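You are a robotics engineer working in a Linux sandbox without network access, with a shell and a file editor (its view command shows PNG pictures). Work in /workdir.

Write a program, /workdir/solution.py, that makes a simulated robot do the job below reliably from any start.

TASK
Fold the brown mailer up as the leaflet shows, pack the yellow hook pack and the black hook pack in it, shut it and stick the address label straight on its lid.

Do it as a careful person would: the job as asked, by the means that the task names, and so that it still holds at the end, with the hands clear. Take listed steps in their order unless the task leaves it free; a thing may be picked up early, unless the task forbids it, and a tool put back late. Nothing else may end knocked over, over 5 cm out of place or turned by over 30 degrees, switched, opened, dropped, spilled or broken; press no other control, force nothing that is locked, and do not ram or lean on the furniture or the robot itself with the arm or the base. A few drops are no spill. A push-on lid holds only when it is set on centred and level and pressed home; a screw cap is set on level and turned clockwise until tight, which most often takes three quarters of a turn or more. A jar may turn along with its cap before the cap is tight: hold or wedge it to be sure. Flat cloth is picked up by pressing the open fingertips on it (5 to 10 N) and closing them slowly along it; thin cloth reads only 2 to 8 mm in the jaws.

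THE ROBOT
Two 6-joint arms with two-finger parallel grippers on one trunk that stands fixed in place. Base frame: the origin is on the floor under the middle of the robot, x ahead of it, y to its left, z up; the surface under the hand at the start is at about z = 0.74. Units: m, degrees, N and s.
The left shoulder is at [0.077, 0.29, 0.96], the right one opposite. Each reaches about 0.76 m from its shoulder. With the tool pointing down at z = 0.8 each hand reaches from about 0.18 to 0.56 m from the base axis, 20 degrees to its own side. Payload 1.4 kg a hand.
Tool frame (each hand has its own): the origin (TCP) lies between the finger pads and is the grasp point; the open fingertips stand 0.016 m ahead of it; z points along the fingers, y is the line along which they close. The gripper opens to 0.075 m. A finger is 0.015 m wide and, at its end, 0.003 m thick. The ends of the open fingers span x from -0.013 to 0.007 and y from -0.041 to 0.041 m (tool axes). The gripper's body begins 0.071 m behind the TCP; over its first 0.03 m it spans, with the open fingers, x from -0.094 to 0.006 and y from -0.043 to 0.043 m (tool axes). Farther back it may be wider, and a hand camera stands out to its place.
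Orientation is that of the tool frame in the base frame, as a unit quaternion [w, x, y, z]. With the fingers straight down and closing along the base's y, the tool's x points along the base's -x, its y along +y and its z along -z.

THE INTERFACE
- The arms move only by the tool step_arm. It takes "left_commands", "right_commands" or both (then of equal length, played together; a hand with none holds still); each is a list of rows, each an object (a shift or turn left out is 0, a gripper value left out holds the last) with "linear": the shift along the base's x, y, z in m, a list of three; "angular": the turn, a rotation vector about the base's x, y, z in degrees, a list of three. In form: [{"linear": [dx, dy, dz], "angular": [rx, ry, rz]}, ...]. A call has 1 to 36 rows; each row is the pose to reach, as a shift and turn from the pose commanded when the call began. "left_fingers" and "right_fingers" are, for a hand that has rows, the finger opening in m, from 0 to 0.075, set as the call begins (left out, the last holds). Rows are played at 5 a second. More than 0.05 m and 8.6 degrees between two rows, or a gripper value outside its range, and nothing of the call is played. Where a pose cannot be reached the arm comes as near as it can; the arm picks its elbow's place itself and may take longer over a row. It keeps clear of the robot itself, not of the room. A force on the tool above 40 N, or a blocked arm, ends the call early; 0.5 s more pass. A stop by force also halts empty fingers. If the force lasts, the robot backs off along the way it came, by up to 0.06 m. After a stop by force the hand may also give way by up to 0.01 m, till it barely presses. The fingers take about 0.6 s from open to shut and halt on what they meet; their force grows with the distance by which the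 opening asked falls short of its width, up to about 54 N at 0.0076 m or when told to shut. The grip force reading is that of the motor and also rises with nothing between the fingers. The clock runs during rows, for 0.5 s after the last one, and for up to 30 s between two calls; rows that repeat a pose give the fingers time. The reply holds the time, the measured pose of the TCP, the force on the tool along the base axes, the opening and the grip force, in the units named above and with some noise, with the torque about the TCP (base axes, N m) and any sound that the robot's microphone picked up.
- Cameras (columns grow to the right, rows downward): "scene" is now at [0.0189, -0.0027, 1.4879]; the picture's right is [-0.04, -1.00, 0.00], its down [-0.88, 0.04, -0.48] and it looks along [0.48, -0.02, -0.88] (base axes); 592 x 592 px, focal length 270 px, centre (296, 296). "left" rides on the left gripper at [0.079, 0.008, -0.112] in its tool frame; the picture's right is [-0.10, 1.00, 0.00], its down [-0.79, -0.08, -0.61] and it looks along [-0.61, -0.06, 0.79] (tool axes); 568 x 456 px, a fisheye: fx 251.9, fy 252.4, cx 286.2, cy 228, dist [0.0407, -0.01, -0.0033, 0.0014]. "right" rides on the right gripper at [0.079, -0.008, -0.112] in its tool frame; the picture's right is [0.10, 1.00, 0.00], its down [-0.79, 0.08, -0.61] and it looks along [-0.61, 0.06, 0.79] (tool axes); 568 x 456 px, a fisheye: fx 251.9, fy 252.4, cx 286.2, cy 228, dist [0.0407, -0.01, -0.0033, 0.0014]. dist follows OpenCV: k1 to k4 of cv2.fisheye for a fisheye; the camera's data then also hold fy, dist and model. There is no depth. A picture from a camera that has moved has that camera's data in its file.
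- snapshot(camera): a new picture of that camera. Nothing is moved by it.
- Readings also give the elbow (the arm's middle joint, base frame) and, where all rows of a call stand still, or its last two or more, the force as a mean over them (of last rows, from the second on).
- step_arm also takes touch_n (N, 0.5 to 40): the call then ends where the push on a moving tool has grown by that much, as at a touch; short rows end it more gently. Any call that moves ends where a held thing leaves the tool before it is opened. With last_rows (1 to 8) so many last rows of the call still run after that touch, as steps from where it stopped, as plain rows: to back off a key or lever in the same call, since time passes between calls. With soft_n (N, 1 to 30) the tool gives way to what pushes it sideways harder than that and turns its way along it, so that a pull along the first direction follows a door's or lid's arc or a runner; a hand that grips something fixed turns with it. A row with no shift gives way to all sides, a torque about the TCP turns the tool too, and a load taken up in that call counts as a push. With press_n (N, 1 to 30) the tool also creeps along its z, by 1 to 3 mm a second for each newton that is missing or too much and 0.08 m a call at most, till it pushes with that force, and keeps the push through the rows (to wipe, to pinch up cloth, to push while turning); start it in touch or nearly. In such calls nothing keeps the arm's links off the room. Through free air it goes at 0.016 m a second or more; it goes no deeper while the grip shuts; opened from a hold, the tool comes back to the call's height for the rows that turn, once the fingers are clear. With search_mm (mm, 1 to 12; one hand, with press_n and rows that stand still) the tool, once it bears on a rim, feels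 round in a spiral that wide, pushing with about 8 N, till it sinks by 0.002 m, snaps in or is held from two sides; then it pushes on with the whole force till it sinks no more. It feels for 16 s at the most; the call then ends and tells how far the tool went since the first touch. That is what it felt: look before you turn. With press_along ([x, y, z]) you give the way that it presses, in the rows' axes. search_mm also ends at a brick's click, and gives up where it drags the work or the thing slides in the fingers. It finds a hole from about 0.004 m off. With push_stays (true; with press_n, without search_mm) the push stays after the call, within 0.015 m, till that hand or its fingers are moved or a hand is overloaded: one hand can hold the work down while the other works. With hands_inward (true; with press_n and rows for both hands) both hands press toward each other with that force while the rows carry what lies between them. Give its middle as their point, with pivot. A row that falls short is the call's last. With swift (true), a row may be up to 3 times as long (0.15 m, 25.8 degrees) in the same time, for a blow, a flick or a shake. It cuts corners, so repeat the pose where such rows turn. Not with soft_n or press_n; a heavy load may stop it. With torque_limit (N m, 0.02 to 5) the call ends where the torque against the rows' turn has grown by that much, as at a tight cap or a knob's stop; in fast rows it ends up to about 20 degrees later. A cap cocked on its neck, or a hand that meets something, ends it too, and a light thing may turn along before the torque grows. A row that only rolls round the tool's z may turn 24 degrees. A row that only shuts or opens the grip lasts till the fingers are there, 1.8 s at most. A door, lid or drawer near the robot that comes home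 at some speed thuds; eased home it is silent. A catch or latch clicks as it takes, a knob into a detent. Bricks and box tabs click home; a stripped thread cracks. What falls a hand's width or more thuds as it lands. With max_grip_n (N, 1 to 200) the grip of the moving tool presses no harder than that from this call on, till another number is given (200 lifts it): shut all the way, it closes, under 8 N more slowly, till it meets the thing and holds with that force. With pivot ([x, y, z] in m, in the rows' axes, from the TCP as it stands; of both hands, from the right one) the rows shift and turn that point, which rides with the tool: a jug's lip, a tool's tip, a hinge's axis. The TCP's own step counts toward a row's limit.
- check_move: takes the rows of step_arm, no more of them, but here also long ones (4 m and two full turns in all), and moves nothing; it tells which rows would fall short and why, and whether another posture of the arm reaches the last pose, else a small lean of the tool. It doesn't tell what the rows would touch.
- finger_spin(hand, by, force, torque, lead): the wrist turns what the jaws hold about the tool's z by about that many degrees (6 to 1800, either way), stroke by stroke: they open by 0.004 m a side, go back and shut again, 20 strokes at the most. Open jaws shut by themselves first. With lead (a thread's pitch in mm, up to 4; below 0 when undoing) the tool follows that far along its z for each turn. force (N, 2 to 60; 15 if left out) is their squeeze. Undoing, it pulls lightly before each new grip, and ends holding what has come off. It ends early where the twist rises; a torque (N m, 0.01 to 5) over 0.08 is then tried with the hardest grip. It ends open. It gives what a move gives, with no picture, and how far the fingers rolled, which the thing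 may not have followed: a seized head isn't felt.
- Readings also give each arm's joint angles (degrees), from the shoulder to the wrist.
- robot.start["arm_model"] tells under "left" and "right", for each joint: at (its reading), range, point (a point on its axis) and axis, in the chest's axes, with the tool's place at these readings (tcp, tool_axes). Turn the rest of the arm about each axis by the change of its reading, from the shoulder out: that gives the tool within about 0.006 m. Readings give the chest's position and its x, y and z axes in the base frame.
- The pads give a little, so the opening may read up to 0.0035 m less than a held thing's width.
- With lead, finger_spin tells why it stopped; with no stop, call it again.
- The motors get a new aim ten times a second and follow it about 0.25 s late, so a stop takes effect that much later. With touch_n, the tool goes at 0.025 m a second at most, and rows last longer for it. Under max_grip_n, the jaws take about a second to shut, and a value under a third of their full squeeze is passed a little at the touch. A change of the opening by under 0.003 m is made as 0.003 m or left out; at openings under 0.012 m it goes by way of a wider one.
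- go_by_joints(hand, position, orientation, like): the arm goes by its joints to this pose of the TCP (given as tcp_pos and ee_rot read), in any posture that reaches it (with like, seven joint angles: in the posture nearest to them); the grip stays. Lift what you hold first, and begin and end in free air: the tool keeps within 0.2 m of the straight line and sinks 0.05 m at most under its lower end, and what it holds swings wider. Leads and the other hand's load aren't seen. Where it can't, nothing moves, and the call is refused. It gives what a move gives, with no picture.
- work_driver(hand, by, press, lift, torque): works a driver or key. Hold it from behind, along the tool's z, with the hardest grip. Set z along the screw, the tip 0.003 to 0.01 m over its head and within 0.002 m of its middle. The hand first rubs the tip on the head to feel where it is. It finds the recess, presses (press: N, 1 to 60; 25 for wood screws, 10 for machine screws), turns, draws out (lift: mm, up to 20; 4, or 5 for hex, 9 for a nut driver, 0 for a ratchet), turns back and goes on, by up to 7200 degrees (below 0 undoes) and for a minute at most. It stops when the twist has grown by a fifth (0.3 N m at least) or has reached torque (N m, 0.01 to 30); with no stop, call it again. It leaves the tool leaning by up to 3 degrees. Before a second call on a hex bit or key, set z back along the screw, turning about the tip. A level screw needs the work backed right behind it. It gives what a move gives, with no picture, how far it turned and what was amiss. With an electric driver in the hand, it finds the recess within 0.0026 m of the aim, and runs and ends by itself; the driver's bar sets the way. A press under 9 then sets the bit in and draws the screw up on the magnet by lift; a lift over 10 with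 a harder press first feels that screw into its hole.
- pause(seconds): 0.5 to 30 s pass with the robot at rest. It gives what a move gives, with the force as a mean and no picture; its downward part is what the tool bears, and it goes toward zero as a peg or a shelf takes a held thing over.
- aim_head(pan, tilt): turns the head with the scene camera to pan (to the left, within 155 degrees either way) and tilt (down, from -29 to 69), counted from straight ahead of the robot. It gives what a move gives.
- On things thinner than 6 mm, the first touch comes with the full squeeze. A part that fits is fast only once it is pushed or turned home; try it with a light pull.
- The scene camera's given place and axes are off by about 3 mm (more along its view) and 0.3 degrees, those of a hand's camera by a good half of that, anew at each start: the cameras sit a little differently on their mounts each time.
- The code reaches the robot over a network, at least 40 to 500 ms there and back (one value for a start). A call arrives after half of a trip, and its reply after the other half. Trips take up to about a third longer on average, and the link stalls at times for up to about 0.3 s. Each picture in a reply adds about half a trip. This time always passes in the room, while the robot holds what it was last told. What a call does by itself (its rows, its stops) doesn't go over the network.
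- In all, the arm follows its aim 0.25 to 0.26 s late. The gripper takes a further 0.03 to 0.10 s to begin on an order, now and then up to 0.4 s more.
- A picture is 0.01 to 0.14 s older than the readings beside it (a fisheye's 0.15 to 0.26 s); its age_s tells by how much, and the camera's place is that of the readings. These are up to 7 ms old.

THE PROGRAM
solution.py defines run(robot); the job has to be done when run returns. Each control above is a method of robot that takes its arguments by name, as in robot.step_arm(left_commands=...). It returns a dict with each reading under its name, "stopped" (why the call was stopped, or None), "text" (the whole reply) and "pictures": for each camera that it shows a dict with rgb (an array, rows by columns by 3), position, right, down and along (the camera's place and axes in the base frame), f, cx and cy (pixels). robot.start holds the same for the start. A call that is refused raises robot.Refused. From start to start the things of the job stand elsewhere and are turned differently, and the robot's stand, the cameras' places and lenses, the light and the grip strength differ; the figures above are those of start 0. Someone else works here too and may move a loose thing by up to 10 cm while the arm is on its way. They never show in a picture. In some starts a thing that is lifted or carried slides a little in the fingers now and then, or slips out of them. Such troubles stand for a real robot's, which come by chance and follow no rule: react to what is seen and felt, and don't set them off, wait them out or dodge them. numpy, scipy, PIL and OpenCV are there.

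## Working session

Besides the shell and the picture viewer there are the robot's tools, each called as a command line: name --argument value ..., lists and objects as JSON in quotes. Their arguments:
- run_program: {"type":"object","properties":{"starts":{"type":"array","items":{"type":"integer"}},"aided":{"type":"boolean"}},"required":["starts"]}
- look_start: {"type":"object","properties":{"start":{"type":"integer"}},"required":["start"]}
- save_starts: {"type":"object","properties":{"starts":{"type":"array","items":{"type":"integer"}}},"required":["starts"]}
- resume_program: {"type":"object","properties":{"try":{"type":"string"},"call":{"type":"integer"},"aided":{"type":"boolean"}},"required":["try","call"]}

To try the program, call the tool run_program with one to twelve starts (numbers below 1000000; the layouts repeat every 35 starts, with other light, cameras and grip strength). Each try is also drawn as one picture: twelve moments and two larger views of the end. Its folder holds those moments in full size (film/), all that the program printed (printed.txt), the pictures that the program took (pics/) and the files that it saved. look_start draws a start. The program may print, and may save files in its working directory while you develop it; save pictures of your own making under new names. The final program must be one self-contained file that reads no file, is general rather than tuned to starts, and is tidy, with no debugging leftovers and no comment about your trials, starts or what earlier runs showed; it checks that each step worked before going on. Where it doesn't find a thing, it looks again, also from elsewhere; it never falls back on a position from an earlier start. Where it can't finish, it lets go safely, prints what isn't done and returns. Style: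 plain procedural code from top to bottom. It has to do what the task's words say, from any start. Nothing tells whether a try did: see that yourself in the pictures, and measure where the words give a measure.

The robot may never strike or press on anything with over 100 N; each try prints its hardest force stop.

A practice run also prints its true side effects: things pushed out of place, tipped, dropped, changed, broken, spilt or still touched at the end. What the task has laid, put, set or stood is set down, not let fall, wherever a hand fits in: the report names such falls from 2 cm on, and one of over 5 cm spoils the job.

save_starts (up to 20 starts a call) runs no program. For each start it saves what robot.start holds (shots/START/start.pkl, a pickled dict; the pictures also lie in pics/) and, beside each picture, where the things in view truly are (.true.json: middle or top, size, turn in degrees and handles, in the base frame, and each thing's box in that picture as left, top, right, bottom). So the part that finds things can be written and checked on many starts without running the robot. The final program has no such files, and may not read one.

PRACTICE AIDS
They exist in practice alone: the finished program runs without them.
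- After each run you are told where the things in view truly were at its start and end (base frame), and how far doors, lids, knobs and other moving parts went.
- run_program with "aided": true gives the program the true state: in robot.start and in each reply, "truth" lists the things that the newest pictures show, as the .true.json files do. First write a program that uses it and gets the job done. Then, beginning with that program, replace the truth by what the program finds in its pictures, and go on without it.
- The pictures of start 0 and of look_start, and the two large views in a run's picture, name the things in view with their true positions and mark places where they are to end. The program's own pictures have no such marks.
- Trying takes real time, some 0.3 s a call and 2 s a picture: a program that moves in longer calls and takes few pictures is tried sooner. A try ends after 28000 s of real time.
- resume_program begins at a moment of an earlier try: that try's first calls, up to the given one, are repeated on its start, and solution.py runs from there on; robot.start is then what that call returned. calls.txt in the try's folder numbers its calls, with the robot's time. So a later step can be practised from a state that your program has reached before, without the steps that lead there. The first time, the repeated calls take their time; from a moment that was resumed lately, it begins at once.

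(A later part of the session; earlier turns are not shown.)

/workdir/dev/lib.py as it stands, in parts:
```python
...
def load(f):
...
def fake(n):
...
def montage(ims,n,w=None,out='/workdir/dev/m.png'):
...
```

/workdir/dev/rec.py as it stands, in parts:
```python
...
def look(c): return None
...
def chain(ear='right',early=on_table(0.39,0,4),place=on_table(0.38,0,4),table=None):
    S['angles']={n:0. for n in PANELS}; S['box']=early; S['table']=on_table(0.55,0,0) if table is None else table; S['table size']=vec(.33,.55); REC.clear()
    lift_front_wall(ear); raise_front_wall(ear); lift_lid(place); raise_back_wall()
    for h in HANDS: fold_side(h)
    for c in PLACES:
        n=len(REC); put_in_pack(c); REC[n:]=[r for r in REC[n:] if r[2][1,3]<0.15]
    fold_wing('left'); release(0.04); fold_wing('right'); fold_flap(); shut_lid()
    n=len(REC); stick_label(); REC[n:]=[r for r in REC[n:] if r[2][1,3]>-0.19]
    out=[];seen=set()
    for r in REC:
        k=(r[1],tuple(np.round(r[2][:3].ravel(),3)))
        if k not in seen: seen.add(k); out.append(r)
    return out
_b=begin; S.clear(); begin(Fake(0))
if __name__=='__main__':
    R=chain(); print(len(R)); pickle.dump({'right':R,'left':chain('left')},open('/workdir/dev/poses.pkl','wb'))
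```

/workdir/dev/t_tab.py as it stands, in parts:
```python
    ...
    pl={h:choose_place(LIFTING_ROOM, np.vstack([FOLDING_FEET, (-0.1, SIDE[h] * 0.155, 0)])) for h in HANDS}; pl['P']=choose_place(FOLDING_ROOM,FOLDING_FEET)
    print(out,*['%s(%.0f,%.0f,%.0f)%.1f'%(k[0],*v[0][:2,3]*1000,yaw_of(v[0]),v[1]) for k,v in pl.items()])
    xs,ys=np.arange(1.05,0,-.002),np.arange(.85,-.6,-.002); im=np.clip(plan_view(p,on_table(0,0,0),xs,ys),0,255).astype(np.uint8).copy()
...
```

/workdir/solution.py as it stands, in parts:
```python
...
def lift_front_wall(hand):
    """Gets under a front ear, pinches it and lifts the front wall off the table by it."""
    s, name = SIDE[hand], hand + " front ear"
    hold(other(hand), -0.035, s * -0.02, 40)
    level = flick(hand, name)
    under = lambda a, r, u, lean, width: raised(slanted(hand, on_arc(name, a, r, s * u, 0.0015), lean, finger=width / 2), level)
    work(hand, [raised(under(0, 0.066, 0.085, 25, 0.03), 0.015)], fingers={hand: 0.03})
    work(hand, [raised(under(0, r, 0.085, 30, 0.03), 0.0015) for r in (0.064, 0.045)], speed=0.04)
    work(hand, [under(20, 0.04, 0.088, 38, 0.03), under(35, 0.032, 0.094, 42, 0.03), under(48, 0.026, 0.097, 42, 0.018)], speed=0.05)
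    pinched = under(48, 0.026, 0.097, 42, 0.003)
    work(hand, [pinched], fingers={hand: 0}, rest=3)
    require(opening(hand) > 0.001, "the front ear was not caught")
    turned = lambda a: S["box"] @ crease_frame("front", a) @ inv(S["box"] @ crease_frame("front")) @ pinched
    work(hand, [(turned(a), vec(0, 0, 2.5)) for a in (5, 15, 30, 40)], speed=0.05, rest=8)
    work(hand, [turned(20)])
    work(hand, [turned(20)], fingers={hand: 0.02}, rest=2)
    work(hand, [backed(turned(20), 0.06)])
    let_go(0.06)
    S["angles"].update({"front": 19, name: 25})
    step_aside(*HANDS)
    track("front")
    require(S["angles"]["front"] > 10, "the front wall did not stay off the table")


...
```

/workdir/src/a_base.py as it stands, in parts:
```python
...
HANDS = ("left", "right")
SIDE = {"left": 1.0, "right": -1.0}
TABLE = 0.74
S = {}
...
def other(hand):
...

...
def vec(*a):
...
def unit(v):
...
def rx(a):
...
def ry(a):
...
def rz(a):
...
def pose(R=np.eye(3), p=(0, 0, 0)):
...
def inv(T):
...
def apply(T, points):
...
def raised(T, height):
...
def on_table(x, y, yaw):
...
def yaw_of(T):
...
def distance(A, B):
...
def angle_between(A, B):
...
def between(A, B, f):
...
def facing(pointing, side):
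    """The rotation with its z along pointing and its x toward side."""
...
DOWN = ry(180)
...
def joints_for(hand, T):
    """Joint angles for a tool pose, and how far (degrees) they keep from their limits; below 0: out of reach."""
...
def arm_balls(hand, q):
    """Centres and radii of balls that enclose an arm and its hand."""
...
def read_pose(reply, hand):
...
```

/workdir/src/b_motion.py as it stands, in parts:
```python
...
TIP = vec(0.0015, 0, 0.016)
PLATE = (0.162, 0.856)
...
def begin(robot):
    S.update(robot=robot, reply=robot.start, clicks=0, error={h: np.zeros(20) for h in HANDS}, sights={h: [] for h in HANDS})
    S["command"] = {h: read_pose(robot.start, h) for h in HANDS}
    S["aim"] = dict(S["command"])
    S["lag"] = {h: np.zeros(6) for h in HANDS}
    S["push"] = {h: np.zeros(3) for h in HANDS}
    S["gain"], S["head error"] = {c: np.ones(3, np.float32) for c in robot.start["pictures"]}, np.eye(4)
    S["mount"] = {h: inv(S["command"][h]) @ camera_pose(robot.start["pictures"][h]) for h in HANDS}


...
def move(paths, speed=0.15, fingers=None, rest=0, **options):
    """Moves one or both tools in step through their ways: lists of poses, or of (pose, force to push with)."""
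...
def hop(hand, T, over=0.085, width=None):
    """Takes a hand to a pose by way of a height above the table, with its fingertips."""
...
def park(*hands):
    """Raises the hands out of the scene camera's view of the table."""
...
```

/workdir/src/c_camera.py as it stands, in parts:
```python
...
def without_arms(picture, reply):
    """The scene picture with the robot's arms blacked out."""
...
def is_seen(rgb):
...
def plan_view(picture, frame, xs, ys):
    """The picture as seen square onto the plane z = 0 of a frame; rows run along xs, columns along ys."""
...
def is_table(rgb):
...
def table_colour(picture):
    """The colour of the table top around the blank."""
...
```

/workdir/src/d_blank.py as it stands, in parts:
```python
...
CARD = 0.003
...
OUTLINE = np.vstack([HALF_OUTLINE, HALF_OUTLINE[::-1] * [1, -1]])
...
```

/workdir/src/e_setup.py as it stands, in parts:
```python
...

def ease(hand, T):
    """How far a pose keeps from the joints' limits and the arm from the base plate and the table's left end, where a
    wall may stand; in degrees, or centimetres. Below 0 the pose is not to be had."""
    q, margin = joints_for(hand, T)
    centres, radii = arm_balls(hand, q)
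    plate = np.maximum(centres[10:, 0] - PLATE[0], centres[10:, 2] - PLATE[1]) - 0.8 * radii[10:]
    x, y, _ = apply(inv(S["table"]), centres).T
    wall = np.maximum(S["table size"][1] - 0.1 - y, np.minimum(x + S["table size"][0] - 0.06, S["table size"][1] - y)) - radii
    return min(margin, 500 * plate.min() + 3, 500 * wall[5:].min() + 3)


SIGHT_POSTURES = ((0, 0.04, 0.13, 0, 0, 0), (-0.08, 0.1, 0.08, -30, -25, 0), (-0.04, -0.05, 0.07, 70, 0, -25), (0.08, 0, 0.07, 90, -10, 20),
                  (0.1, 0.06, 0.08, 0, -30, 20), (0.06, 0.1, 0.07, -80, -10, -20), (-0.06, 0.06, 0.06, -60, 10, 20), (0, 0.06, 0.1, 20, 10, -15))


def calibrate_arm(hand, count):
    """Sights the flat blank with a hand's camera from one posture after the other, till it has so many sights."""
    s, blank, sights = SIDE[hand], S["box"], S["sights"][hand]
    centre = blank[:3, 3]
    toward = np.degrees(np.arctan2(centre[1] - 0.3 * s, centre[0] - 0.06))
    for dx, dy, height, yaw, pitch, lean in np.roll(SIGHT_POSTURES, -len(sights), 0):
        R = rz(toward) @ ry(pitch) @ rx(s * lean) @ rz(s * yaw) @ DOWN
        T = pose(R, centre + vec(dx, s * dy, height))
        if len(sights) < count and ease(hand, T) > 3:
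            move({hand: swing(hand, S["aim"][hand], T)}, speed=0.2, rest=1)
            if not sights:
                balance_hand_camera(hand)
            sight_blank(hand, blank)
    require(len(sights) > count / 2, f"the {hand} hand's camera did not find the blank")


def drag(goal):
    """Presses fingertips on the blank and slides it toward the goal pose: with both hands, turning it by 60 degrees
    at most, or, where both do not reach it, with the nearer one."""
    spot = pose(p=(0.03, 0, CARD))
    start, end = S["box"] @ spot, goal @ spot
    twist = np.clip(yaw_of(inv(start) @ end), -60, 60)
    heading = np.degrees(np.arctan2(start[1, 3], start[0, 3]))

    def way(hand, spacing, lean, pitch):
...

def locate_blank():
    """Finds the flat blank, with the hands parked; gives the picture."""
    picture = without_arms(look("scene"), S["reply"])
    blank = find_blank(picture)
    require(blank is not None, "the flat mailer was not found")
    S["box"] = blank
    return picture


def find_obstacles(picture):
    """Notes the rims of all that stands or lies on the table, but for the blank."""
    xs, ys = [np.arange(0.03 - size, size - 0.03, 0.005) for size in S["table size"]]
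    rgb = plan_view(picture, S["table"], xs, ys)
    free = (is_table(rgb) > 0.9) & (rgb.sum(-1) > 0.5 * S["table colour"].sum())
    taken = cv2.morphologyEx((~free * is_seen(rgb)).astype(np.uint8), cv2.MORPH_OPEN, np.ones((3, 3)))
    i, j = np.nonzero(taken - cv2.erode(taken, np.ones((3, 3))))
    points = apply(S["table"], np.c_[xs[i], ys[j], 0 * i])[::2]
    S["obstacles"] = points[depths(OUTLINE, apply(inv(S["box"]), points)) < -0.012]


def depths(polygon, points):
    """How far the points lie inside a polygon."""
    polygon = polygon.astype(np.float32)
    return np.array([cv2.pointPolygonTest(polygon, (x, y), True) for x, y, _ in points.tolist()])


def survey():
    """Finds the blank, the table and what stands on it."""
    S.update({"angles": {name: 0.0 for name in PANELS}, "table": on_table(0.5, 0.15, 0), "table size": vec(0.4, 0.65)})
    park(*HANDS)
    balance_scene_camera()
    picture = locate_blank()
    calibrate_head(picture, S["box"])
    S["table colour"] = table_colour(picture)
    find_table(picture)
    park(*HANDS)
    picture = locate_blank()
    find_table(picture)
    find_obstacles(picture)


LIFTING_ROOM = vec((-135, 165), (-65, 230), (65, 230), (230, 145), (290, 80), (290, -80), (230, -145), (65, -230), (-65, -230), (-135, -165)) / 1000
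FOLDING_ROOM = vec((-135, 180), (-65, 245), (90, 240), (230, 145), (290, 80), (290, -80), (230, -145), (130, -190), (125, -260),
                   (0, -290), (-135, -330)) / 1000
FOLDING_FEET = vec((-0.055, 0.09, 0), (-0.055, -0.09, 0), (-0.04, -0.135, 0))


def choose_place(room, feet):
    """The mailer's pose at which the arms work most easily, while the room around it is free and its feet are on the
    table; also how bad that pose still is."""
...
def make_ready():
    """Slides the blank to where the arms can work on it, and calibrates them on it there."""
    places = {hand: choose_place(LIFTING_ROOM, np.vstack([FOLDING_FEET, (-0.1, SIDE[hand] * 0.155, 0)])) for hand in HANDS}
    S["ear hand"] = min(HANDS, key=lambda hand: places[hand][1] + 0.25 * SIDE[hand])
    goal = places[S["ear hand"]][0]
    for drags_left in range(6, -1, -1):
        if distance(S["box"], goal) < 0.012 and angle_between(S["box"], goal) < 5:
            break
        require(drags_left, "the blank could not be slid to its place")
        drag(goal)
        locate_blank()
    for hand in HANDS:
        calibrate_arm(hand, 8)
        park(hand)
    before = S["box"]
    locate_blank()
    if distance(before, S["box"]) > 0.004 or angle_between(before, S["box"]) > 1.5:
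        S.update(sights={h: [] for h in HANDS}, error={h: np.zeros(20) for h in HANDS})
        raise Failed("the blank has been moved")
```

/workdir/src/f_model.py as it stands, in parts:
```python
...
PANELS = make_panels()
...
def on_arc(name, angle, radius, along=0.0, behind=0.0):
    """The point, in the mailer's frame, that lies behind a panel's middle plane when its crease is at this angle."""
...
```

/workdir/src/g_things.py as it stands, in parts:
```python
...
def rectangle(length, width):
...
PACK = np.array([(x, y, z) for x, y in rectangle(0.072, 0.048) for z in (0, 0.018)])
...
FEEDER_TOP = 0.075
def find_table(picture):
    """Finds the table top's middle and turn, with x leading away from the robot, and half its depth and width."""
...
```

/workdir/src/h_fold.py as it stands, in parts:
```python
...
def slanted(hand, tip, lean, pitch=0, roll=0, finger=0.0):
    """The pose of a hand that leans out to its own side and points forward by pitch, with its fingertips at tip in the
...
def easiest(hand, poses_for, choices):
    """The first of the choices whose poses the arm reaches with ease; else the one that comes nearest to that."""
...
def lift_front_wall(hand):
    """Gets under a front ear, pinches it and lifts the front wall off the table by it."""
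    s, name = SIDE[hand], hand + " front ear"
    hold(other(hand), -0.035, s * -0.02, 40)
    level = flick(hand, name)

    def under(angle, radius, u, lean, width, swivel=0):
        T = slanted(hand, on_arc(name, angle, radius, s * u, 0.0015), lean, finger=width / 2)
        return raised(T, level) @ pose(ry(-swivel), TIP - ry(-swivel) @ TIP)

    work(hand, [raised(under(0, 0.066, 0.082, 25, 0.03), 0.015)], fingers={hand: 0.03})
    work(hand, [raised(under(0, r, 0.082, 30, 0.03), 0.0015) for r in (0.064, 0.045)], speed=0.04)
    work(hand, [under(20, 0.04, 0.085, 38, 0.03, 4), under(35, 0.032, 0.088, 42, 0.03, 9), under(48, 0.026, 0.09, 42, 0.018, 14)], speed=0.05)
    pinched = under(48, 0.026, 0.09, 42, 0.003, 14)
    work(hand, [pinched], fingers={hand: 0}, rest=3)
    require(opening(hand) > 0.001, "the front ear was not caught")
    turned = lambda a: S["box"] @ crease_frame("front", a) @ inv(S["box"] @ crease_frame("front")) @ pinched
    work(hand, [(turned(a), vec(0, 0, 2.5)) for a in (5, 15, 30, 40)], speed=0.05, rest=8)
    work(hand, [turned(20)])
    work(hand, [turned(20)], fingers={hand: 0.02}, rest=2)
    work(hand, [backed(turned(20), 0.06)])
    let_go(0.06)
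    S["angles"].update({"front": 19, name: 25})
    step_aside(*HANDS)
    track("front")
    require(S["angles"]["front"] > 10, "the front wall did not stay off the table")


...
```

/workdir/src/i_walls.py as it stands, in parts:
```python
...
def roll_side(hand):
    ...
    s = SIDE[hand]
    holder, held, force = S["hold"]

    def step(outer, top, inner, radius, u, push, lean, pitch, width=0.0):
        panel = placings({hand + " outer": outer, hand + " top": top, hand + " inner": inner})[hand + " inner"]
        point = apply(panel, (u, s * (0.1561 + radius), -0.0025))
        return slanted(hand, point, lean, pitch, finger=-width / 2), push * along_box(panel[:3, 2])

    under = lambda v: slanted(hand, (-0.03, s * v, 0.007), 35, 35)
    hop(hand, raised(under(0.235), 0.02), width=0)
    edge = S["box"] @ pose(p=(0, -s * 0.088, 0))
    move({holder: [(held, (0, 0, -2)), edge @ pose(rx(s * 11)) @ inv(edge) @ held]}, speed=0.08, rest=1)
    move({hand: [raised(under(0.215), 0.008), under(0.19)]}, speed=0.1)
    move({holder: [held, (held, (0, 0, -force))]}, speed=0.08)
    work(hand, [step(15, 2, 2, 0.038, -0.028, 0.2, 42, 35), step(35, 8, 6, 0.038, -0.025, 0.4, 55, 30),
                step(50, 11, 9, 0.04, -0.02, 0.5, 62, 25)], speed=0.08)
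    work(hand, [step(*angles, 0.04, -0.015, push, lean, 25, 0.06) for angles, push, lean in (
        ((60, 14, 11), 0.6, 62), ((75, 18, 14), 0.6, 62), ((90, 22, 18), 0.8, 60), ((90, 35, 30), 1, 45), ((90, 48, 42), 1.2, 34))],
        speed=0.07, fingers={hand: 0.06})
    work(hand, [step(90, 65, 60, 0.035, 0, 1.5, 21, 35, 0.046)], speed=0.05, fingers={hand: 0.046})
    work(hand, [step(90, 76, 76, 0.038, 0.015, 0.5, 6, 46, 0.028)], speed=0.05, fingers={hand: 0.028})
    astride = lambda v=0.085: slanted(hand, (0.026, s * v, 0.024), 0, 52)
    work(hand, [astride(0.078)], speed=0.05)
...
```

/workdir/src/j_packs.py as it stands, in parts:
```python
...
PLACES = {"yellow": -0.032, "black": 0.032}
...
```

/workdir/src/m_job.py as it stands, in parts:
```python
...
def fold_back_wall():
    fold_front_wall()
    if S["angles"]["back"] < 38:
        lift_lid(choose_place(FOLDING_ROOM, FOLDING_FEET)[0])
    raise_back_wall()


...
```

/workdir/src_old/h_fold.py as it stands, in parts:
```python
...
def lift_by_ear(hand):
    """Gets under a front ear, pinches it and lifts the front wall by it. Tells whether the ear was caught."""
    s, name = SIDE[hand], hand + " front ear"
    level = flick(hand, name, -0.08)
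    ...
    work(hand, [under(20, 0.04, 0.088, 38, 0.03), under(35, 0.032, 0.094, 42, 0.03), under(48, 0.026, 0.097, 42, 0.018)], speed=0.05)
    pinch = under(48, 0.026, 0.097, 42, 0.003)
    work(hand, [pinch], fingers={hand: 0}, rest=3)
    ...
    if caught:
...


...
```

View /workdir/dev/m.png

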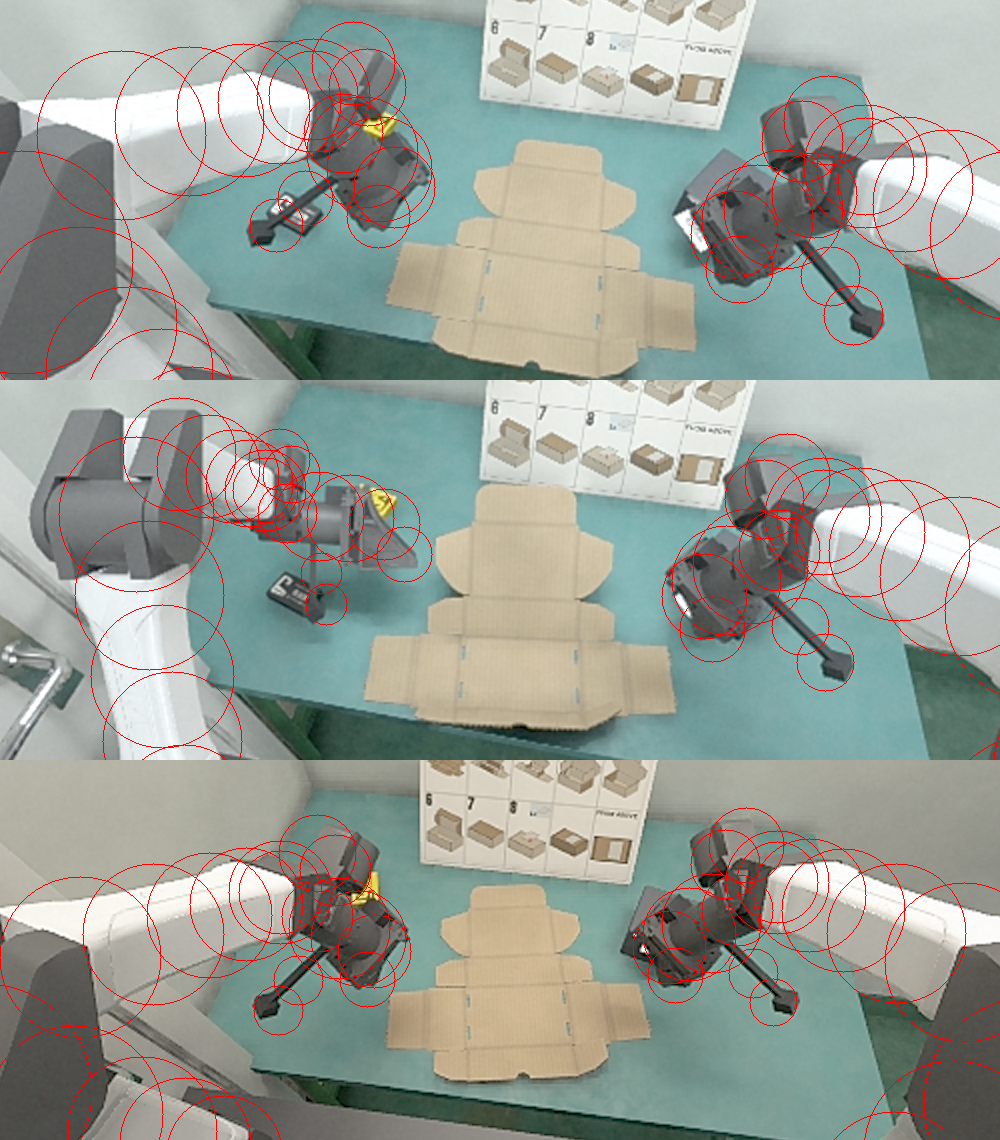

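```bash
cd /workdir; python3 - <<'EOF'
s=open('src/e_setup.py').read()
a=s.index('def ease('); b=s.index('SIGHT_POSTURES')
s=s[:a]+'''def ease(hand, T):
    """How far a pose keeps from the joints' limits, and the arm from the base plate, from the things on the table and
    from the table's left end, where a wall may stand; in degrees, or steps of 2 mm. Below 0 it is not to be had."""
    q, margin = joints_for(hand, T)
    centres, radii = arm_balls(hand, q)
    plate = np.maximum(centres[10:, 0] - PLATE[0], centres[10:, 2] - PLATE[1]) - 0.8 * radii[10:]
    x, y, _ = apply(inv(S["table"]), centres[5:]).T
    wall = np.maximum(S["table size"][1] - 0.1 - y, np.minimum(x + S["table size"][0] - 0.06, S["table size"][1] - y)) - radii[5:]
    offsets = centres[10:-2, None] - S["obstacles"]
    offsets[..., 2] = offsets[..., 2].clip(0)
    things = np.linalg.norm(offsets, axis=2).min(1, initial=1) - radii[10:-2]
    return min(margin, 500 * min(plate.min(), wall.min(), things.min()) + 3)


def on_table_by(points):
    """How far the points all keep inside the table's edges."""
    return np.min(S["table size"] - np.abs(apply(inv(S["table"]), points)[..., :2]))


'''+s[b:]
s=s.replace('''    centre = blank[:3, 3]
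    toward = np.degrees(np.arctan2(centre[1] - 0.3 * s, centre[0] - 0.06))
''','''    reach = blank[:3, 3] - (0.06, 0.3 * s, TABLE)
    centre = blank[:3, 3] - unit(reach) * max(0, np.linalg.norm(reach) - 0.46)
    toward = np.degrees(np.arctan2(reach[1], reach[0]))
''')
a=s.index('def drag('); b=s.index('def locate_blank')
s=s[:a]+'''DRAG_SPOTS = np.c_[vec((0, 125), (88, 110), (170, 0), (88, -110), (0, -125), (-88, -110), (-90, 0), (-88, 110)) / 1000, [CARD] * 8]


def drag(goal):
    """Presses a fingertip of each hand on the blank, far apart, and slides it toward the goal pose, turning it by
    50 degrees at most. Where both hands do not reach it, the nearer one draws it closer."""
    start, twist = S["box"], yaw_of(inv(S["box"]) @ goal)
    goal = goal @ pose(rz(np.clip(twist, -50, 50) - twist))
    heading = rz(np.degrees(np.arctan2(start[1, 3], start[0, 3])))
    ends = lambda poses: [raised(T, height) for T in (poses[0], poses[-1]) for height in (0, 0.07)]

    def way(hand, spot):
        tips = [apply(between(start, goal, f), spot) for f in np.linspace(0, 1, 7)]
        ways = [[pose(R, tip - R @ TIP) for tip in tips] for R in (
            heading @ ry(-pitch) @ rx(-SIDE[hand] * lean) @ DOWN for lean, pitch in ((20, 10), (20, -10), (30, 25), (45, 35), (15, 40)))]
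        return easiest(hand, ends, ways)

    def merit(ways):
        tips = np.array([[apply(T, TIP) for T in poses] for poses in ways.values()])
        apart = ((tips[0] - tips[-1]) @ heading)[:, 1].min()
        return min(8, 500 * on_table_by(tips) - 4, 200 * apart - 20, *(ease(h, T) for h in ways for T in ends(ways[h]))) + 10 * apart

    ways = max(({"left": way("left", a), "right": way("right", b)} for a, b in zip(DRAG_SPOTS, np.roll(DRAG_SPOTS, 4, 0))), key=merit)
    if merit(ways) < 0:
        nearer = "left" if start[1, 3] > 0 else "right"
        ways = {nearer: way(nearer, (0, 0, CARD))}
    for hand in ways:
        if len(S["sights"][hand]) < 3:
            calibrate_arm(hand, 3)
            park(hand)
    paths, down = {}, vec(0, 0, -7)
    for hand, poses in ways.items():
        hop(hand, raised(poses[0], 0.025), 0.07, 0)
        pulls = [down + 4 * (B - A)[:3, 3] / (distance(A, B) + 0.0003) for A, B in zip(poses, poses[1:])]
        paths[hand] = [poses[0], (poses[0], down), *zip(poses[1:], pulls), (poses[-1], down), poses[-1], raised(poses[-1], 0.07)]
    move(paths, speed=0.08)
    park(*ways)


'''+s[b:]
a=s.index('def find_obstacles('); b=s.index('def depths')
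s=s[:a]+'''def find_obstacles(picture):
    """Notes points on top of all that stands or lies on the table, but for the blank."""
    xs, ys = [np.arange(0.03 - size, size - 0.03, 0.005) for size in S["table size"]]
    rgb = plan_view(picture, S["table"], xs, ys)
    free = (is_table(rgb) > 0.9) & (rgb.sum(-1) > 0.5 * S["table colour"].sum())
    taken = cv2.morphologyEx((~free * is_seen(rgb)).astype(np.uint8), cv2.MORPH_OPEN, np.ones((3, 3)))
    i, j = np.nonzero(taken[::2, ::2])
    points = apply(S["table"], np.c_[xs[2 * i], ys[2 * j], 0 * i + FEEDER_TOP + 0.005])
    for pack in (find_pack(colour, picture) for colour in PLACES):
        if pack is not None:
            points[np.linalg.norm((points - pack[:3, 3])[:, :2], axis=1) < 0.07, 2] = TABLE + PACK[:, 2].max()
    S["obstacles"] = points[depths(OUTLINE, apply(inv(S["box"]), points)) < -0.012]


'''+s[b:]
s=s.replace('''    S.update({"angles": {name: 0.0 for name in PANELS}, "table": on_table(0.5, 0.15, 0), "table size": vec(0.4, 0.65)})
''','''    S.update({"angles": dict.fromkeys(PANELS, 0.0), "table": on_table(0.5, 0.15, 0), "table size": vec(0.4, 0.65)})
''')
a=s.index('LIFTING_ROOM ='); b=s.index('    for drags_left')
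s=s[:a]+'''# The room that the blank and the fingers need, and the hands' most awkward poses (hand, fingertips in mm, lean, pitch
# and roll) while the front wall is lifted by its right ear, and from then on.
ROOM = vec((-135, 165), (-65, 240), (65, 240), (230, 145), (292, 80), (292, -80), (230, -145), (65, -240), (-65, -240), (-135, -165)) / 1000
LIFTING_POSES = ()
FOLDING_POSES = ()


def choose_place(poses, feet):
    """The mailer's pose at which the hands reach these poses most easily, while the room around it is free and its feet
    are on the table; also how bad that pose still is."""
    poses = [(hand, inv(S["box"]) @ slanted(hand, vec(*tip) / 1000, *slant)) for hand, tip, *slant in poses]

    def badness(x):
        box = on_table(x[0] / 100, x[1] / 100, 2 * x[2])
        shortfalls = np.array([ease(hand, box @ T) for hand, T in poses])
        intrusion = depths(ROOM, apply(inv(box), S["obstacles"])).clip(0)
        return (np.sum(np.exp(np.minimum(-shortfalls / 5, 1)) + (-shortfalls).clip(5) - 5) + (intrusion.max(initial=0) / 0.012) ** 2
                + np.sum((intrusion / 0.04) ** 2) + (min(0, on_table_by(apply(box, feet))) / 0.003) ** 2 + (x[2] / 25) ** 2)

    fits = [minimize(badness, x, method="Nelder-Mead", options=dict(initial_simplex=x + 2 * np.eye(4, 3), xatol=0.2, fatol=0.02))
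            for x in (vec(37, 1, 2), vec(37, 12, 6))]
    best = min(fits, key=lambda fit: fit.fun)
    return on_table(best.x[0] / 100, best.x[1] / 100, 2 * best.x[2]), best.fun


def lifting_place(hand):
    """The place at which a hand best lifts the front wall by the ear on its side."""
    poses = LIFTING_POSES if hand == "right" else [(other(h), (u, -v, z), *slant) for h, (u, v, z), *slant in LIFTING_POSES]
    return choose_place(poses + TAKING_POSES, np.vstack([FEET, (-0.095, SIDE[hand] * 0.15, 0)]))


def make_ready():
    """Slides the blank to where the arms can work on it, and calibrates them on it there."""
    places = {hand: lifting_place(hand) for hand in HANDS}
    S["ear hand"] = min(HANDS, key=lambda hand: places[hand][1] + 0.05 * SIDE[hand])
    goal = places[S["ear hand"]][0]
'''+s[b:]
s=s.replace("LIFTING_POSES = ()\nFOLDING_POSES = ()\n","FEET = vec((-0.055, 0.09, 0), (-0.055, -0.09, 0), (-0.04, -0.135, 0))\nLIFTING_POSES = []\nTAKING_POSES = []\nFOLDING_POSES = []\n")
s=s.replace("distance(S[\"box\"], goal) < 0.012 and angle_between(S[\"box\"], goal) < 5","distance(S[\"box\"], goal) < 0.012 and angle_between(S[\"box\"], goal) < 5")
open('src/e_setup.py','w').write(s)
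def sub(f,a,b):
    s=open(f).read(); assert s.count(a)==1,(f,a,s.count(a)); open(f,'w').write(s.replace(a,b))
sub('src/b_motion.py','''    S["command"] = {h: read_pose(robot.start, h) for h in HANDS}
''','''    S["command"], S["obstacles"] = {h: read_pose(robot.start, h) for h in HANDS}, np.zeros((0, 3))
''')
sub('src/m_job.py','choose_place(FOLDING_ROOM, FOLDING_FEET)','choose_place(FOLDING_POSES, FEET)')
sub('src/i_walls.py','''    under = lambda v: slanted(hand, (-0.03, s * v, 0.007), 35, 35)
''','''    pitch = easiest(hand, lambda pitch: [slanted(hand, (-0.03, s * 0.235, 0.007), 35, pitch)], (30, 35, 25, 20, 15))
    under = lambda v: slanted(hand, (-0.03, s * v, 0.007), 35, pitch)
''')
sub('src/i_walls.py','''step(15, 2, 2, 0.038, -0.028, 0.2, 42, 35), step(35, 8, 6, 0.038, -0.025, 0.4, 55, 30),''','''step(15, 2, 2, 0.038, -0.028, 0.2, 42, pitch), step(35, 8, 6, 0.038, -0.025, 0.4, 55, min(pitch, 30)),''')
EOF
cat dev/t_leaf.py | head -30; cat dev/tab.py; python3 - <<'EOF'
exec(open('/workdir/dev/rec.py').read().split("if __name__")[0])
B=on_table(0.335,0,0); R=chain('right',B,B)
for r in R:
    if ease(r[1],r[6])<6: 
        T=r[2]; print(r[0][-36:],r[1],apply(T,TIP)*1000,T[:3,2]*100,round(ease(r[1],r[6])),round(joints_for(r[1],r[6])[1]))
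EOF
```

```text
exec(open('/workdir/dev/lib.py').read())
for n in range(35):
    r=fake(n); p=look('scene'); t=[t for t in json.load(open(f'shots/{n}/pics/000_scene.true.json'))['things'] if t['name']=='brown mailer']
    if not t:
        t=[t for c in('left','right') for t in json.load(open(f'shots/{n}/pics/000_{c}.true.json'))['things'] if t['name']=='brown mailer']
    c=t[0]['centre']; a=45*(n in(4,15,27))
    xs=np.arange(0.1,0.6,.002); v=plan_view(p,on_table(c[0],c[1],a),xs,np.arange(-.25,.25,.004))
    w=((v.sum(-1)>1.45*S['table colour'].sum())&(is_card(v)<.5)&(is_table(v)<.3)).astype(np.uint8); w=cv2.morphologyEx(w,cv2.MORPH_OPEN,np.ones((2,6)))
    k=np.nonzero((w.sum(1)>15)&(xs>0.27))[0]
    print(n,'%.3f'%(c[0]+xs[k[0]]) if len(k) else '-',end=' | ')
import json,pickle
import numpy as np
for s in range(35):
    th={}
    packs=[]
    for c in ['scene','right','left']:
        d=json.load(open(f'shots/{s}/pics/000_{c}.true.json'))
        for t in d['things']:
            if t['name']=='hook pack':
                k=(tuple(t['centre']),t['yaw'],tuple(t['size']))
                if k not in packs: packs.append(k)
            else: th[t['name']]=t
    m=th.get('brown mailer');l=th.get('address label')
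    others=[k for k in th if not k.startswith('brown mailer') and k!='address label']
    print(s,m['centre'][:3],m['size'],m['yaw'],'| L',l and (l['centre'],l['yaw'],l['size']),'| P',[(p[0][:2],p[1]) for p in packs],set(p[2] for p in packs),others, [k for k in th if 'lid' in k or 'flap' in k])
lift_front_wall>flick>move right [ -80.  -115.3   12.2] [  0.   13.9 -99. ] 2 43
lift_front_wall>flick>move right [ -80.  -115.3    4.2] [  0.   13.9 -99. ] -2 43
lift_front_wall>flick>work>move right [ -80.  -115.3    6.2] [  0.   13.9 -99. ] -1 43
lift_front_wall>flick>work>move right [ -80.  -108.3    4.2] [  0.   13.9 -99. ] -2 44
lift_front_wall>flick>work>move right [ -80.  -108.    11.6] [  0.   13.9 -99. ] 2 44
lift_front_wall>flick>work>move right [ -80.  -106.7   18.8] [  0.   13.9 -99. ] 6 45
lift_front_wall>work>move right [ -82.  -137.4   21.3] [  0.   42.3 -90.6] 2 33
lift_front_wall>work>move right [ -82. -136.    9.] [  0.   50.  -86.6] -3 31
lift_front_wall>work>move right [ -82. -117.    9.] [  0.   50.  -86.6] -3 32
lift_front_wall>work>move right [ -85.  -111.3   23. ] [  7.   61.4 -78.6] -7 25
lift_front_wall>work>move right [ -88.  -100.9   28.7] [ 15.6  66.1 -73.4] -10 18
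lift_front_wall>work>move right [-90.  -96.8  25.8] [ 24.2  64.9 -72.1] -15 13
lift_front_wall>work>move right [ -90.  -102.4   20.8] [ 24.2  64.9 -72.1] -17 12
lift_front_wall>work>move right [ -88.2 -102.4   23.7] [ 17.8  64.9 -73.9] -12 17
lift_front_wall>work>move right [ -83.9 -102.4   28.8] [  4.7  64.9 -75.9] -1 26
lift_front_wall>work>move right [ -81.4 -102.4   31.1] [ -1.9  64.9 -76. ] 4 31
raise_front_wall>work>move right [-100.5  -25.4   13.5] [ 12.6  42.3 -89.7] 5 35
lift_lid>pinch>move right [-69.5 -30.   30.7] [ 35.2  50.  -79.1] 3 25
lift_lid>move right [-69.7 -48.6 107.4] [ 43.5  74.1 -51.1] 5 5
lift_lid>release>move right [-85.4 -52.5  66.3] [ 35.2  50.  -79.1] 5 21
_side>hold_front_wall>pinch>hop>move right [-86.2 -70.7  68.2] [ 33.3  57.4 -74.8] 5 14
fold_side>hold_front_wall>pinch>move right [-69.5 -42.   30.7] [ 33.3  57.4 -74.8] 2 19
fold_side>roll_side>work>move left [ 2.4 85.  42.5] [ 78.8   0.  -61.6] 4 28
fold_side>roll_side>work>move left [  2.4  85.  102.5] [ 78.8   0.  -61.6] 4 32
fold_side>roll_side>work>move right [  2.4 -85.   42.5] [ 78.8   0.  -61.6] 4 28
fold_side>roll_side>work>move right [  2.4 -85.  102.5] [ 78.8   0.  -61.6] 4 32
stick_label>move right [-19.2 -20.  112.1] [ 82.1 -42.3 -38.3] 5 21
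stick_label>move right [-19.2 -20.  100.1] [ 82.1 -42.3 -38.3] 5 23
stick_label>move right [-23.3 -20.   92.3] [ 82.1 -42.3 -38.3] 3 23
stick_label>move right [-26.7 -20.   82.8] [ 78.6 -42.3 -45. ] 4 26
stick_label>move right [-53.8 -20.   84. ] [ 74.6 -42.3 -51.5] -6 22
```

```bash
cd /workdir; python3 - <<'EOF'
def sub(f,a,b):
    s=open(f).read(); assert s.count(a)==1,(f,a,s.count(a)); open(f,'w').write(s.replace(a,b))
f='src/h_fold.py'
sub(f,'''
    def under(angle, radius, u, lean, width, swivel=0):
        T = slanted(hand, on_arc(name, angle, radius, s * u, 0.0015), lean, finger=width / 2)
        return raised(T, level) @ pose(ry(-swivel), TIP - ry(-swivel) @ TIP)

''','''    under = lambda a, r, u, lean, width: raised(slanted(hand, on_arc(name, a, r, s * u, 0.0015), lean, finger=width / 2), level)
''')
sub(f,"38, 0.03, 4), under(35, 0.032, 0.088, 42, 0.03, 9), under(48, 0.026, 0.09, 42, 0.018, 14)]","38, 0.03), under(35, 0.032, 0.088, 42, 0.03), under(48, 0.026, 0.09, 42, 0.018)]")
sub(f,"42, 0.003, 14)","42, 0.003)")
EOF
cat > dev/keys.py <<'EOF'
# chooses the key poses of the planner from the dry chain and writes them into src/e_setup.py
exec(open('/workdir/dev/rec.py').read().split("if __name__")[0])
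from multiprocessing import Pool
def scene(k):
    g=np.random.default_rng(k); y=g.uniform(-0.08,0.18); B=on_table(g.uniform(0.32,0.44),y,g.uniform(-10,14)+60*max(y,0))
    ob=[]
    if k%3:
        F=B@pose(rz(g.uniform(-35,35)),(g.uniform(0.05,0.25),g.uniform(-0.38,-0.24),0)); ob.append(apply(F,[(a,b,0.08) for a in np.linspace(-.06,.1,9) for b in np.linspace(-.06,.06,7)]))
        ob.append(apply(B,[(0.29+0.1*(k%2)+a,b,0.08) for a in (0,0.03) for b in np.linspace(-.22,.22,23)]))
    ob=np.vstack(ob+[np.zeros((0,3))]); return B,ob[depths(ROOM,apply(inv(B),ob))<0] if len(ob) else ob
def group(r):
    n=r[0]
    if 'e_front_wall' in n or 't_front_wall' in n: return 0
    if 'lift_lid>pinch' in n: return 1
    return 2 if 'label' not in n else 3
def job(k):
    B,S['obstacles']=scene(k); R=chain('right',B,B,on_table(0.55,0.3,0)); e=np.array([ease(r[1],r[6]) for r in R]); g=np.array([group(r) for r in R])
    return [(e[g==i].min(),[R[j][:3] for j in np.argsort(np.where(g==i,e,999))[:2]]) for i in range(3)]
def params(h,T):
    s=SIDE[h]; a=Rotation.from_matrix(T[:3,:3]@facing((0,0,-1),(-1,0,0)).T).as_euler('YXZ',degrees=True)
    return (h,tuple(int(round(v)) for v in apply(T,TIP)*1000),*[int(round(v)) for v in(-s*a[1],-a[0],-s*a[2])])
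def row(a):
    k,C=a; B,S['obstacles']=scene(k); S['box']=B; S['table']=on_table(0.55,0.3,0); S['table size']=vec(.33,.55)
    return [ease(h,slanted(h,vec(*t)/1000,*sl)) for h,t,*sl in C]
N=400
with Pool(8) as P:
    res=P.map(job,range(N)); src=open('/workdir/src/e_setup.py').read()
    for i,name,count in ((0,'LIFTING_POSES',4),(1,'TAKING_POSES',1),(2,'FOLDING_POSES',11)):
        true=np.clip([r[i][0] for r in res],-6,12); names={}
        for r in res:
            for n,h,T in r[i][1]: names.setdefault(params(h,T),n)
        C=list(names); E=np.clip(np.array(P.map(row,[(k,C) for k in range(N)])),-6,12); cur=np.full(N,12.); keys=[]
        for _ in range(count):
            err=((np.minimum(E,cur[:,None])-true[:,None])**2).mean(0); j=err.argmin(); cur=np.minimum(cur,E[:,j]); keys.append(C[j]); print(name,C[j],names[C[j]][-45:],'%.2f'%err[j]**.5)
        keys.sort(); t=[repr(k).replace("'",'"') for k in keys]; txt=name+' = ['+(',\n'+' '*(len(name)+4)).join(', '.join(t[a:a+3]) for a in range(0,len(t),3))+']\n'
        src=re.sub(name+r' = \[[^\]]*\]\n',lambda m:txt,src)
open('/workdir/src/e_setup.py','w').write(src)
EOF
nproc; time python3 dev/keys.py
```

```text
2
LIFTING_POSES ('right', (-70, -102, 38), 42, -40, 0) lift_front_wall>work>move 5.22
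LIFTING_POSES ('right', (-90, -97, 26), 42, 0, 0) lift_front_wall>work>move 0.88
LIFTING_POSES ('left', (-35, 20, 28), 40, 0, 0) lift_front_wall>hold>hop>move 0.46
LIFTING_POSES ('left', (48, 40, 93), 40, 0, 0) raise_front_wall>let_go>move 0.12
TAKING_POSES ('right', (-70, -30, 31), 30, 24, 90) lift_lid>pinch>move 0.34
FOLDING_POSES ('right', (48, -10, 160), 25, -10, 90) shut_lid>move 8.79
FOLDING_POSES ('right', (-30, -215, 15), 35, 35, 0) fold_side>roll_side>move 6.89
FOLDING_POSES ('left', (-30, 235, 27), 35, 20, 0) fold_side>roll_side>hop>move 5.63
FOLDING_POSES ('left', (166, 89, 63), 68, 4, 11) lift_lid>move 4.41
FOLDING_POSES ('right', (82, -154, 32), 38, 22, 0) fold_side>fold_back_ear>hop>move 4.01
FOLDING_POSES ('right', (-70, -49, 107), 48, 40, 87) lift_lid>move 3.89
FOLDING_POSES ('right', (106, -142, 145), 60, 0, 90) fold_wing>hop>move 3.80
FOLDING_POSES ('left', (149, 178, 126), 65, 11, -14) lift_lid>hop>move 3.78
FOLDING_POSES ('left', (116, 148, 108), 77, 31, 21) lift_lid>work>move 3.78
FOLDING_POSES ('right', (-30, -125, 3), 40, 0, 0) raise_back_wall>hold>move 3.77
FOLDING_POSES ('left', (-75, 122, 44), 50, 15, 90) fold_side>fold_front_ear>hop>move 3.77
real	2m8.004s
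user	4m12.602s
sys	0m0.727s
```

```bash
cd /workdir; python3 - <<'EOF'
import re
src=open('/workdir/src/e_setup.py').read()
src=re.sub(r'FOLDING_POSES = \[[^\]]*\]\n','''FOLDING_POSES = [("left", (166, 89, 63), 68, 4, 11), ("left", (149, 178, 126), 65, 11, -14), ("right", (-70, -49, 107), 48, 40, 87),
                 ("left", (-30, 235, 7), 35, 18, 0), ("right", (-30, -235, 7), 35, 27, 0), ("right", (82, -154, 32), 38, 22, 0),
                 ("left", (2, 85, 42), 0, 52, 0), ("right", (106, -142, 145), 60, 0, 90), ("right", (48, -10, 160), 25, -10, 90)]
''',src)
open('/workdir/src/e_setup.py','w').write(src)
EOF
cat > dev/t_plan.py <<'EOF'
exec(open('/workdir/dev/lib.py').read())
from multiprocessing import Pool
def scene(n):
    r=fake(n); p=without_arms(look('scene'),r.start); th=[t for c in('scene','left','right') for t in json.load(open(f'/workdir/shots/{n}/pics/000_{c}.true.json'))['things']]
    b=[t for t in th if t['name']=='brown mailer'][0]; S['box']=on_table(*b['centre'][:2],b['yaw']+90); S['table colour']=table_colour(p); find_table(p); find_obstacles(p)
    l=[t for t in th if t['name']=='address label'][0]; F=on_table(*l['centre'][:2],l['yaw']+90)
    ob=[S['obstacles'],apply(F,[(a,b,0.08) for a in np.arange(-.02,.14,.01) for b in np.arange(-.06,.061,.01)])]
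    for t in th:
        if t['name']=='hook pack':
            ob[0]=ob[0][np.linalg.norm(ob[0][:,:2]-t['centre'][:2],axis=1)>0.07]
            ob.append(apply(on_table(*t['centre'][:2],t['yaw']),[(a,b,0.018) for a in np.arange(-.036,.04,.012) for b in np.arange(-.024,.03,.012)]))
    S['obstacles']=np.vstack(ob)
def job(n):
    scene(n); t=time.process_time(); P={h:lifting_place(h) for h in HANDS}; h=min(HANDS,key=lambda h:P[h][1]+0.05*SIDE[h]); Q,c=choose_place(FOLDING_POSES,FEET); t=time.process_time()-t
    f=lambda T:'(%.0f,%.0f,%.0f)'%(T[0,3]*1000,T[1,3]*1000,yaw_of(T))
    keep={k:S[k] for k in('table','table size','obstacles')}
    G={'__name__':'x'}; exec(open('/workdir/dev/rec.py').read().replace("S['table']=on_table(0.55,0,0) if table is None else table; S['table size']=vec(.33,.55);",""),G); G['S'].update(keep); R=G['chain'](h,P[h][0],Q); g={}
    for r in R:
        m=G['ease'](r[1],r[6]); k=[n for n in r[0].split('>') if n not in('move','work','hop','go','pinch','')][-1]+':'+r[1][0]
        if m<g.get(k,(1,))[0]: g[k]=(m,)
    return '%d %s %s %.1f %s %.1f | '%(n,h[0],f(P[h][0]),P[h][1],f(Q),c)+' '.join('%s %.0f'%(k,*v) for k,v in sorted(g.items(),key=lambda kv:kv[1])[:4])
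if __name__=='__main__':
    with Pool(2) as P:
        for l in P.imap(job,[int(a) for a in sys.argv[1:]] or range(35)): print(l)
EOF
time python3 dev/t_plan.py
```

```text
0 r (424,6,-3) 0.0 (387,-16,-1) 0.3 | 
1 r (440,-46,-4) 0.1 (391,-23,-0) 0.3 | 
2 l (397,57,0) 0.0 (351,29,1) 0.6 | stick_label:r -2
3 r (417,140,0) 0.0 (345,73,1) 1.1 | stick_label:r -1
4 r (399,293,1) 84.6 (351,268,13) 354.1 | shut_lid:l -98 roll_side:l -92 stick_label:r -75 put_in_pack:l -63
5 r (386,113,2) 0.0 (346,82,2) 1.3 | stick_label:r -2
6 r (384,81,1) 0.1 (344,82,3) 1.6 | stick_label:r -2
7 r (390,8,-2) 0.1 (369,17,0) 0.3 | 
8 r (415,120,0) 0.0 (357,49,1) 0.4 | stick_label:r -2
9 r (468,47,-4) 0.5 (431,-60,3) 30.1 | roll_side:l -12 roll_side:r -11 bend:l -11 hold:r -10
10 r (406,-18,2) 0.1 (403,-27,-0) 1.2 | 
11 r (407,98,0) 0.0 (375,-3,-2) 0.3 | step_aside:l -4
12 l (321,42,-7) 9.2 (330,28,-1) 9.4 | raise_back_wall:l -7 fold_back_ear:r -5 lift_front_wall:l -5 fold_back_ear:l -4
13 l (367,112,-5) 0.4 (344,86,3) 2.5 | stick_label:r -4
14 r (406,118,0) 0.0 (340,83,1) 1.6 | stick_label:r -2
15 l (366,318,-7) 64.7 (339,316,11) 336.0 | let_go:r -74 lift_lid:l -70 hold:r -66 raise_back_wall:l -48
16 r (334,188,13) 7.7 (317,128,1) 26.8 | lift_lid:l -15 roll_side:l -11 roll_side:r -10 bend:l -10
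17 r (361,198,7) 0.2 (337,112,0) 34.6 | lift_lid:l -7 bend:r -5 stick_label:r -5 fold_back_ear:r -5
18 l (373,-90,-5) 0.1 (335,-33,2) 3.9 | stick_label:r -6 lift_lid:l -1 lift_lid:r 0
19 r (395,46,-15) 3.8 (348,-27,-5) 156.5 | release:l -69 step_aside:l -59 fold_front_ear:l -58 fold_back_ear:l -55
20 r (414,47,-1) 0.0 (388,-53,-3) 0.6 | 
21 l (364,-54,-0) 0.4 (384,-49,-1) 5.6 | fold_back_ear:r -5 roll_side:r 0 bend:r 1 hold:r 1
22 l (328,72,-13) 1.7 (328,61,-1) 8.9 | stick_label:r -6 fold_back_ear:r -5 bend:r -2 roll_side:r 0
23 l (355,90,-2) 2.5 (354,77,5) 25.1 | hold:r -11 bend:l -11 roll_side:r -10 roll_side:l -10
24 r (418,124,-5) 3.5 (408,95,7) 87.4 | bend:l -12 roll_side:l -10 put_in_pack:l -10 roll_side:r -10
25 r (409,55,-0) 0.0 (366,35,1) 0.3 | stick_label:r 0
26 l (320,148,-13) 6.0 (317,128,1) 27.1 | lift_lid:l -15 stick_label:r -7 roll_side:l -6 fold_back_ear:r -5
27 r (411,262,3) 92.4 (381,236,11) 336.6 | stick_label:r -78 release:l -74 shut_lid:l -68 roll_side:l -66
28 l (401,-50,3) 0.1 (368,1,4) 8.3 | roll_side:l -8 roll_side:r -7 stick_label:r 0
29 l (334,133,-11) 1.0 (329,116,1) 13.7 | stick_label:r -6 lift_lid:l -6 bend:r -6 fold_back_ear:r -4
30 r (431,2,-3) 0.0 (383,2,-0) 0.2 | 
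31 l (391,-52,-2) 0.0 (355,-28,-2) 1.2 | stick_label:r -1
32 r (362,69,9) 0.1 (357,64,4) 0.8 | roll_side:l -6 stick_label:r 0
33 r (386,54,6) 0.0 (338,73,-0) 1.3 | stick_label:r -2
34 l (430,69,5) 0.3 (388,41,-0) 31.0 | hold:r -14 put_in_pack:l -11 bend:l -11 roll_side:l -11
real	0m42.192s
user	1m19.409s
sys	0m0.733s
```

```bash
cd /workdir; cat > dev/t_plan2.py <<'EOF'
exec(open('/workdir/dev/t_plan.py').read().split("def job")[0])
def draw(places,text=''):
    p=look('scene'); xs=np.arange(0.95,0,-0.0025); ys=np.arange(0.75,-0.5,-0.0025); im=(255*(np.clip(plan_view(p,on_table(0,0,0),xs,ys),0,255)/255)**0.7).astype(np.uint8).copy()
    px=lambda P:np.round(np.c_[(0.75-P[:,1]),(0.95-P[:,0])]/0.0025).astype(np.int32)
    for q,z in zip(px(S['obstacles']),S['obstacles'][:,2]): cv2.circle(im,tuple(map(int,q)),1,(255,0,0) if z>0.78 else (255,0,255),-1)
    cv2.polylines(im,[px(apply(S['table'],np.c_[rectangle(*(2*S['table size'])),[0]*4]))],True,(255,255,255))
    for T,c in zip(places,((0,0,255),(0,255,0))): cv2.polylines(im,[px(apply(T,np.c_[OUTLINE,0*OUTLINE[:,0]]))],True,c)
    cv2.putText(im,text,(4,16),0,0.6,(255,255,0),2); return im
if __name__=='__main__':
  ims=[]
  for n in map(int,sys.argv[1:]):
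    scene(n); P={h:lifting_place(h) for h in HANDS}; h=min(HANDS,key=lambda h:P[h][1]+0.05*SIDE[h]); ims.append(draw([P[h][0],choose_place(FOLDING_POSES,FEET)[0]],str(n)))
  montage(ims,3)
EOF
python3 dev/t_plan2.py 9 23 24 4 19 16
```

```text
(no output)
```

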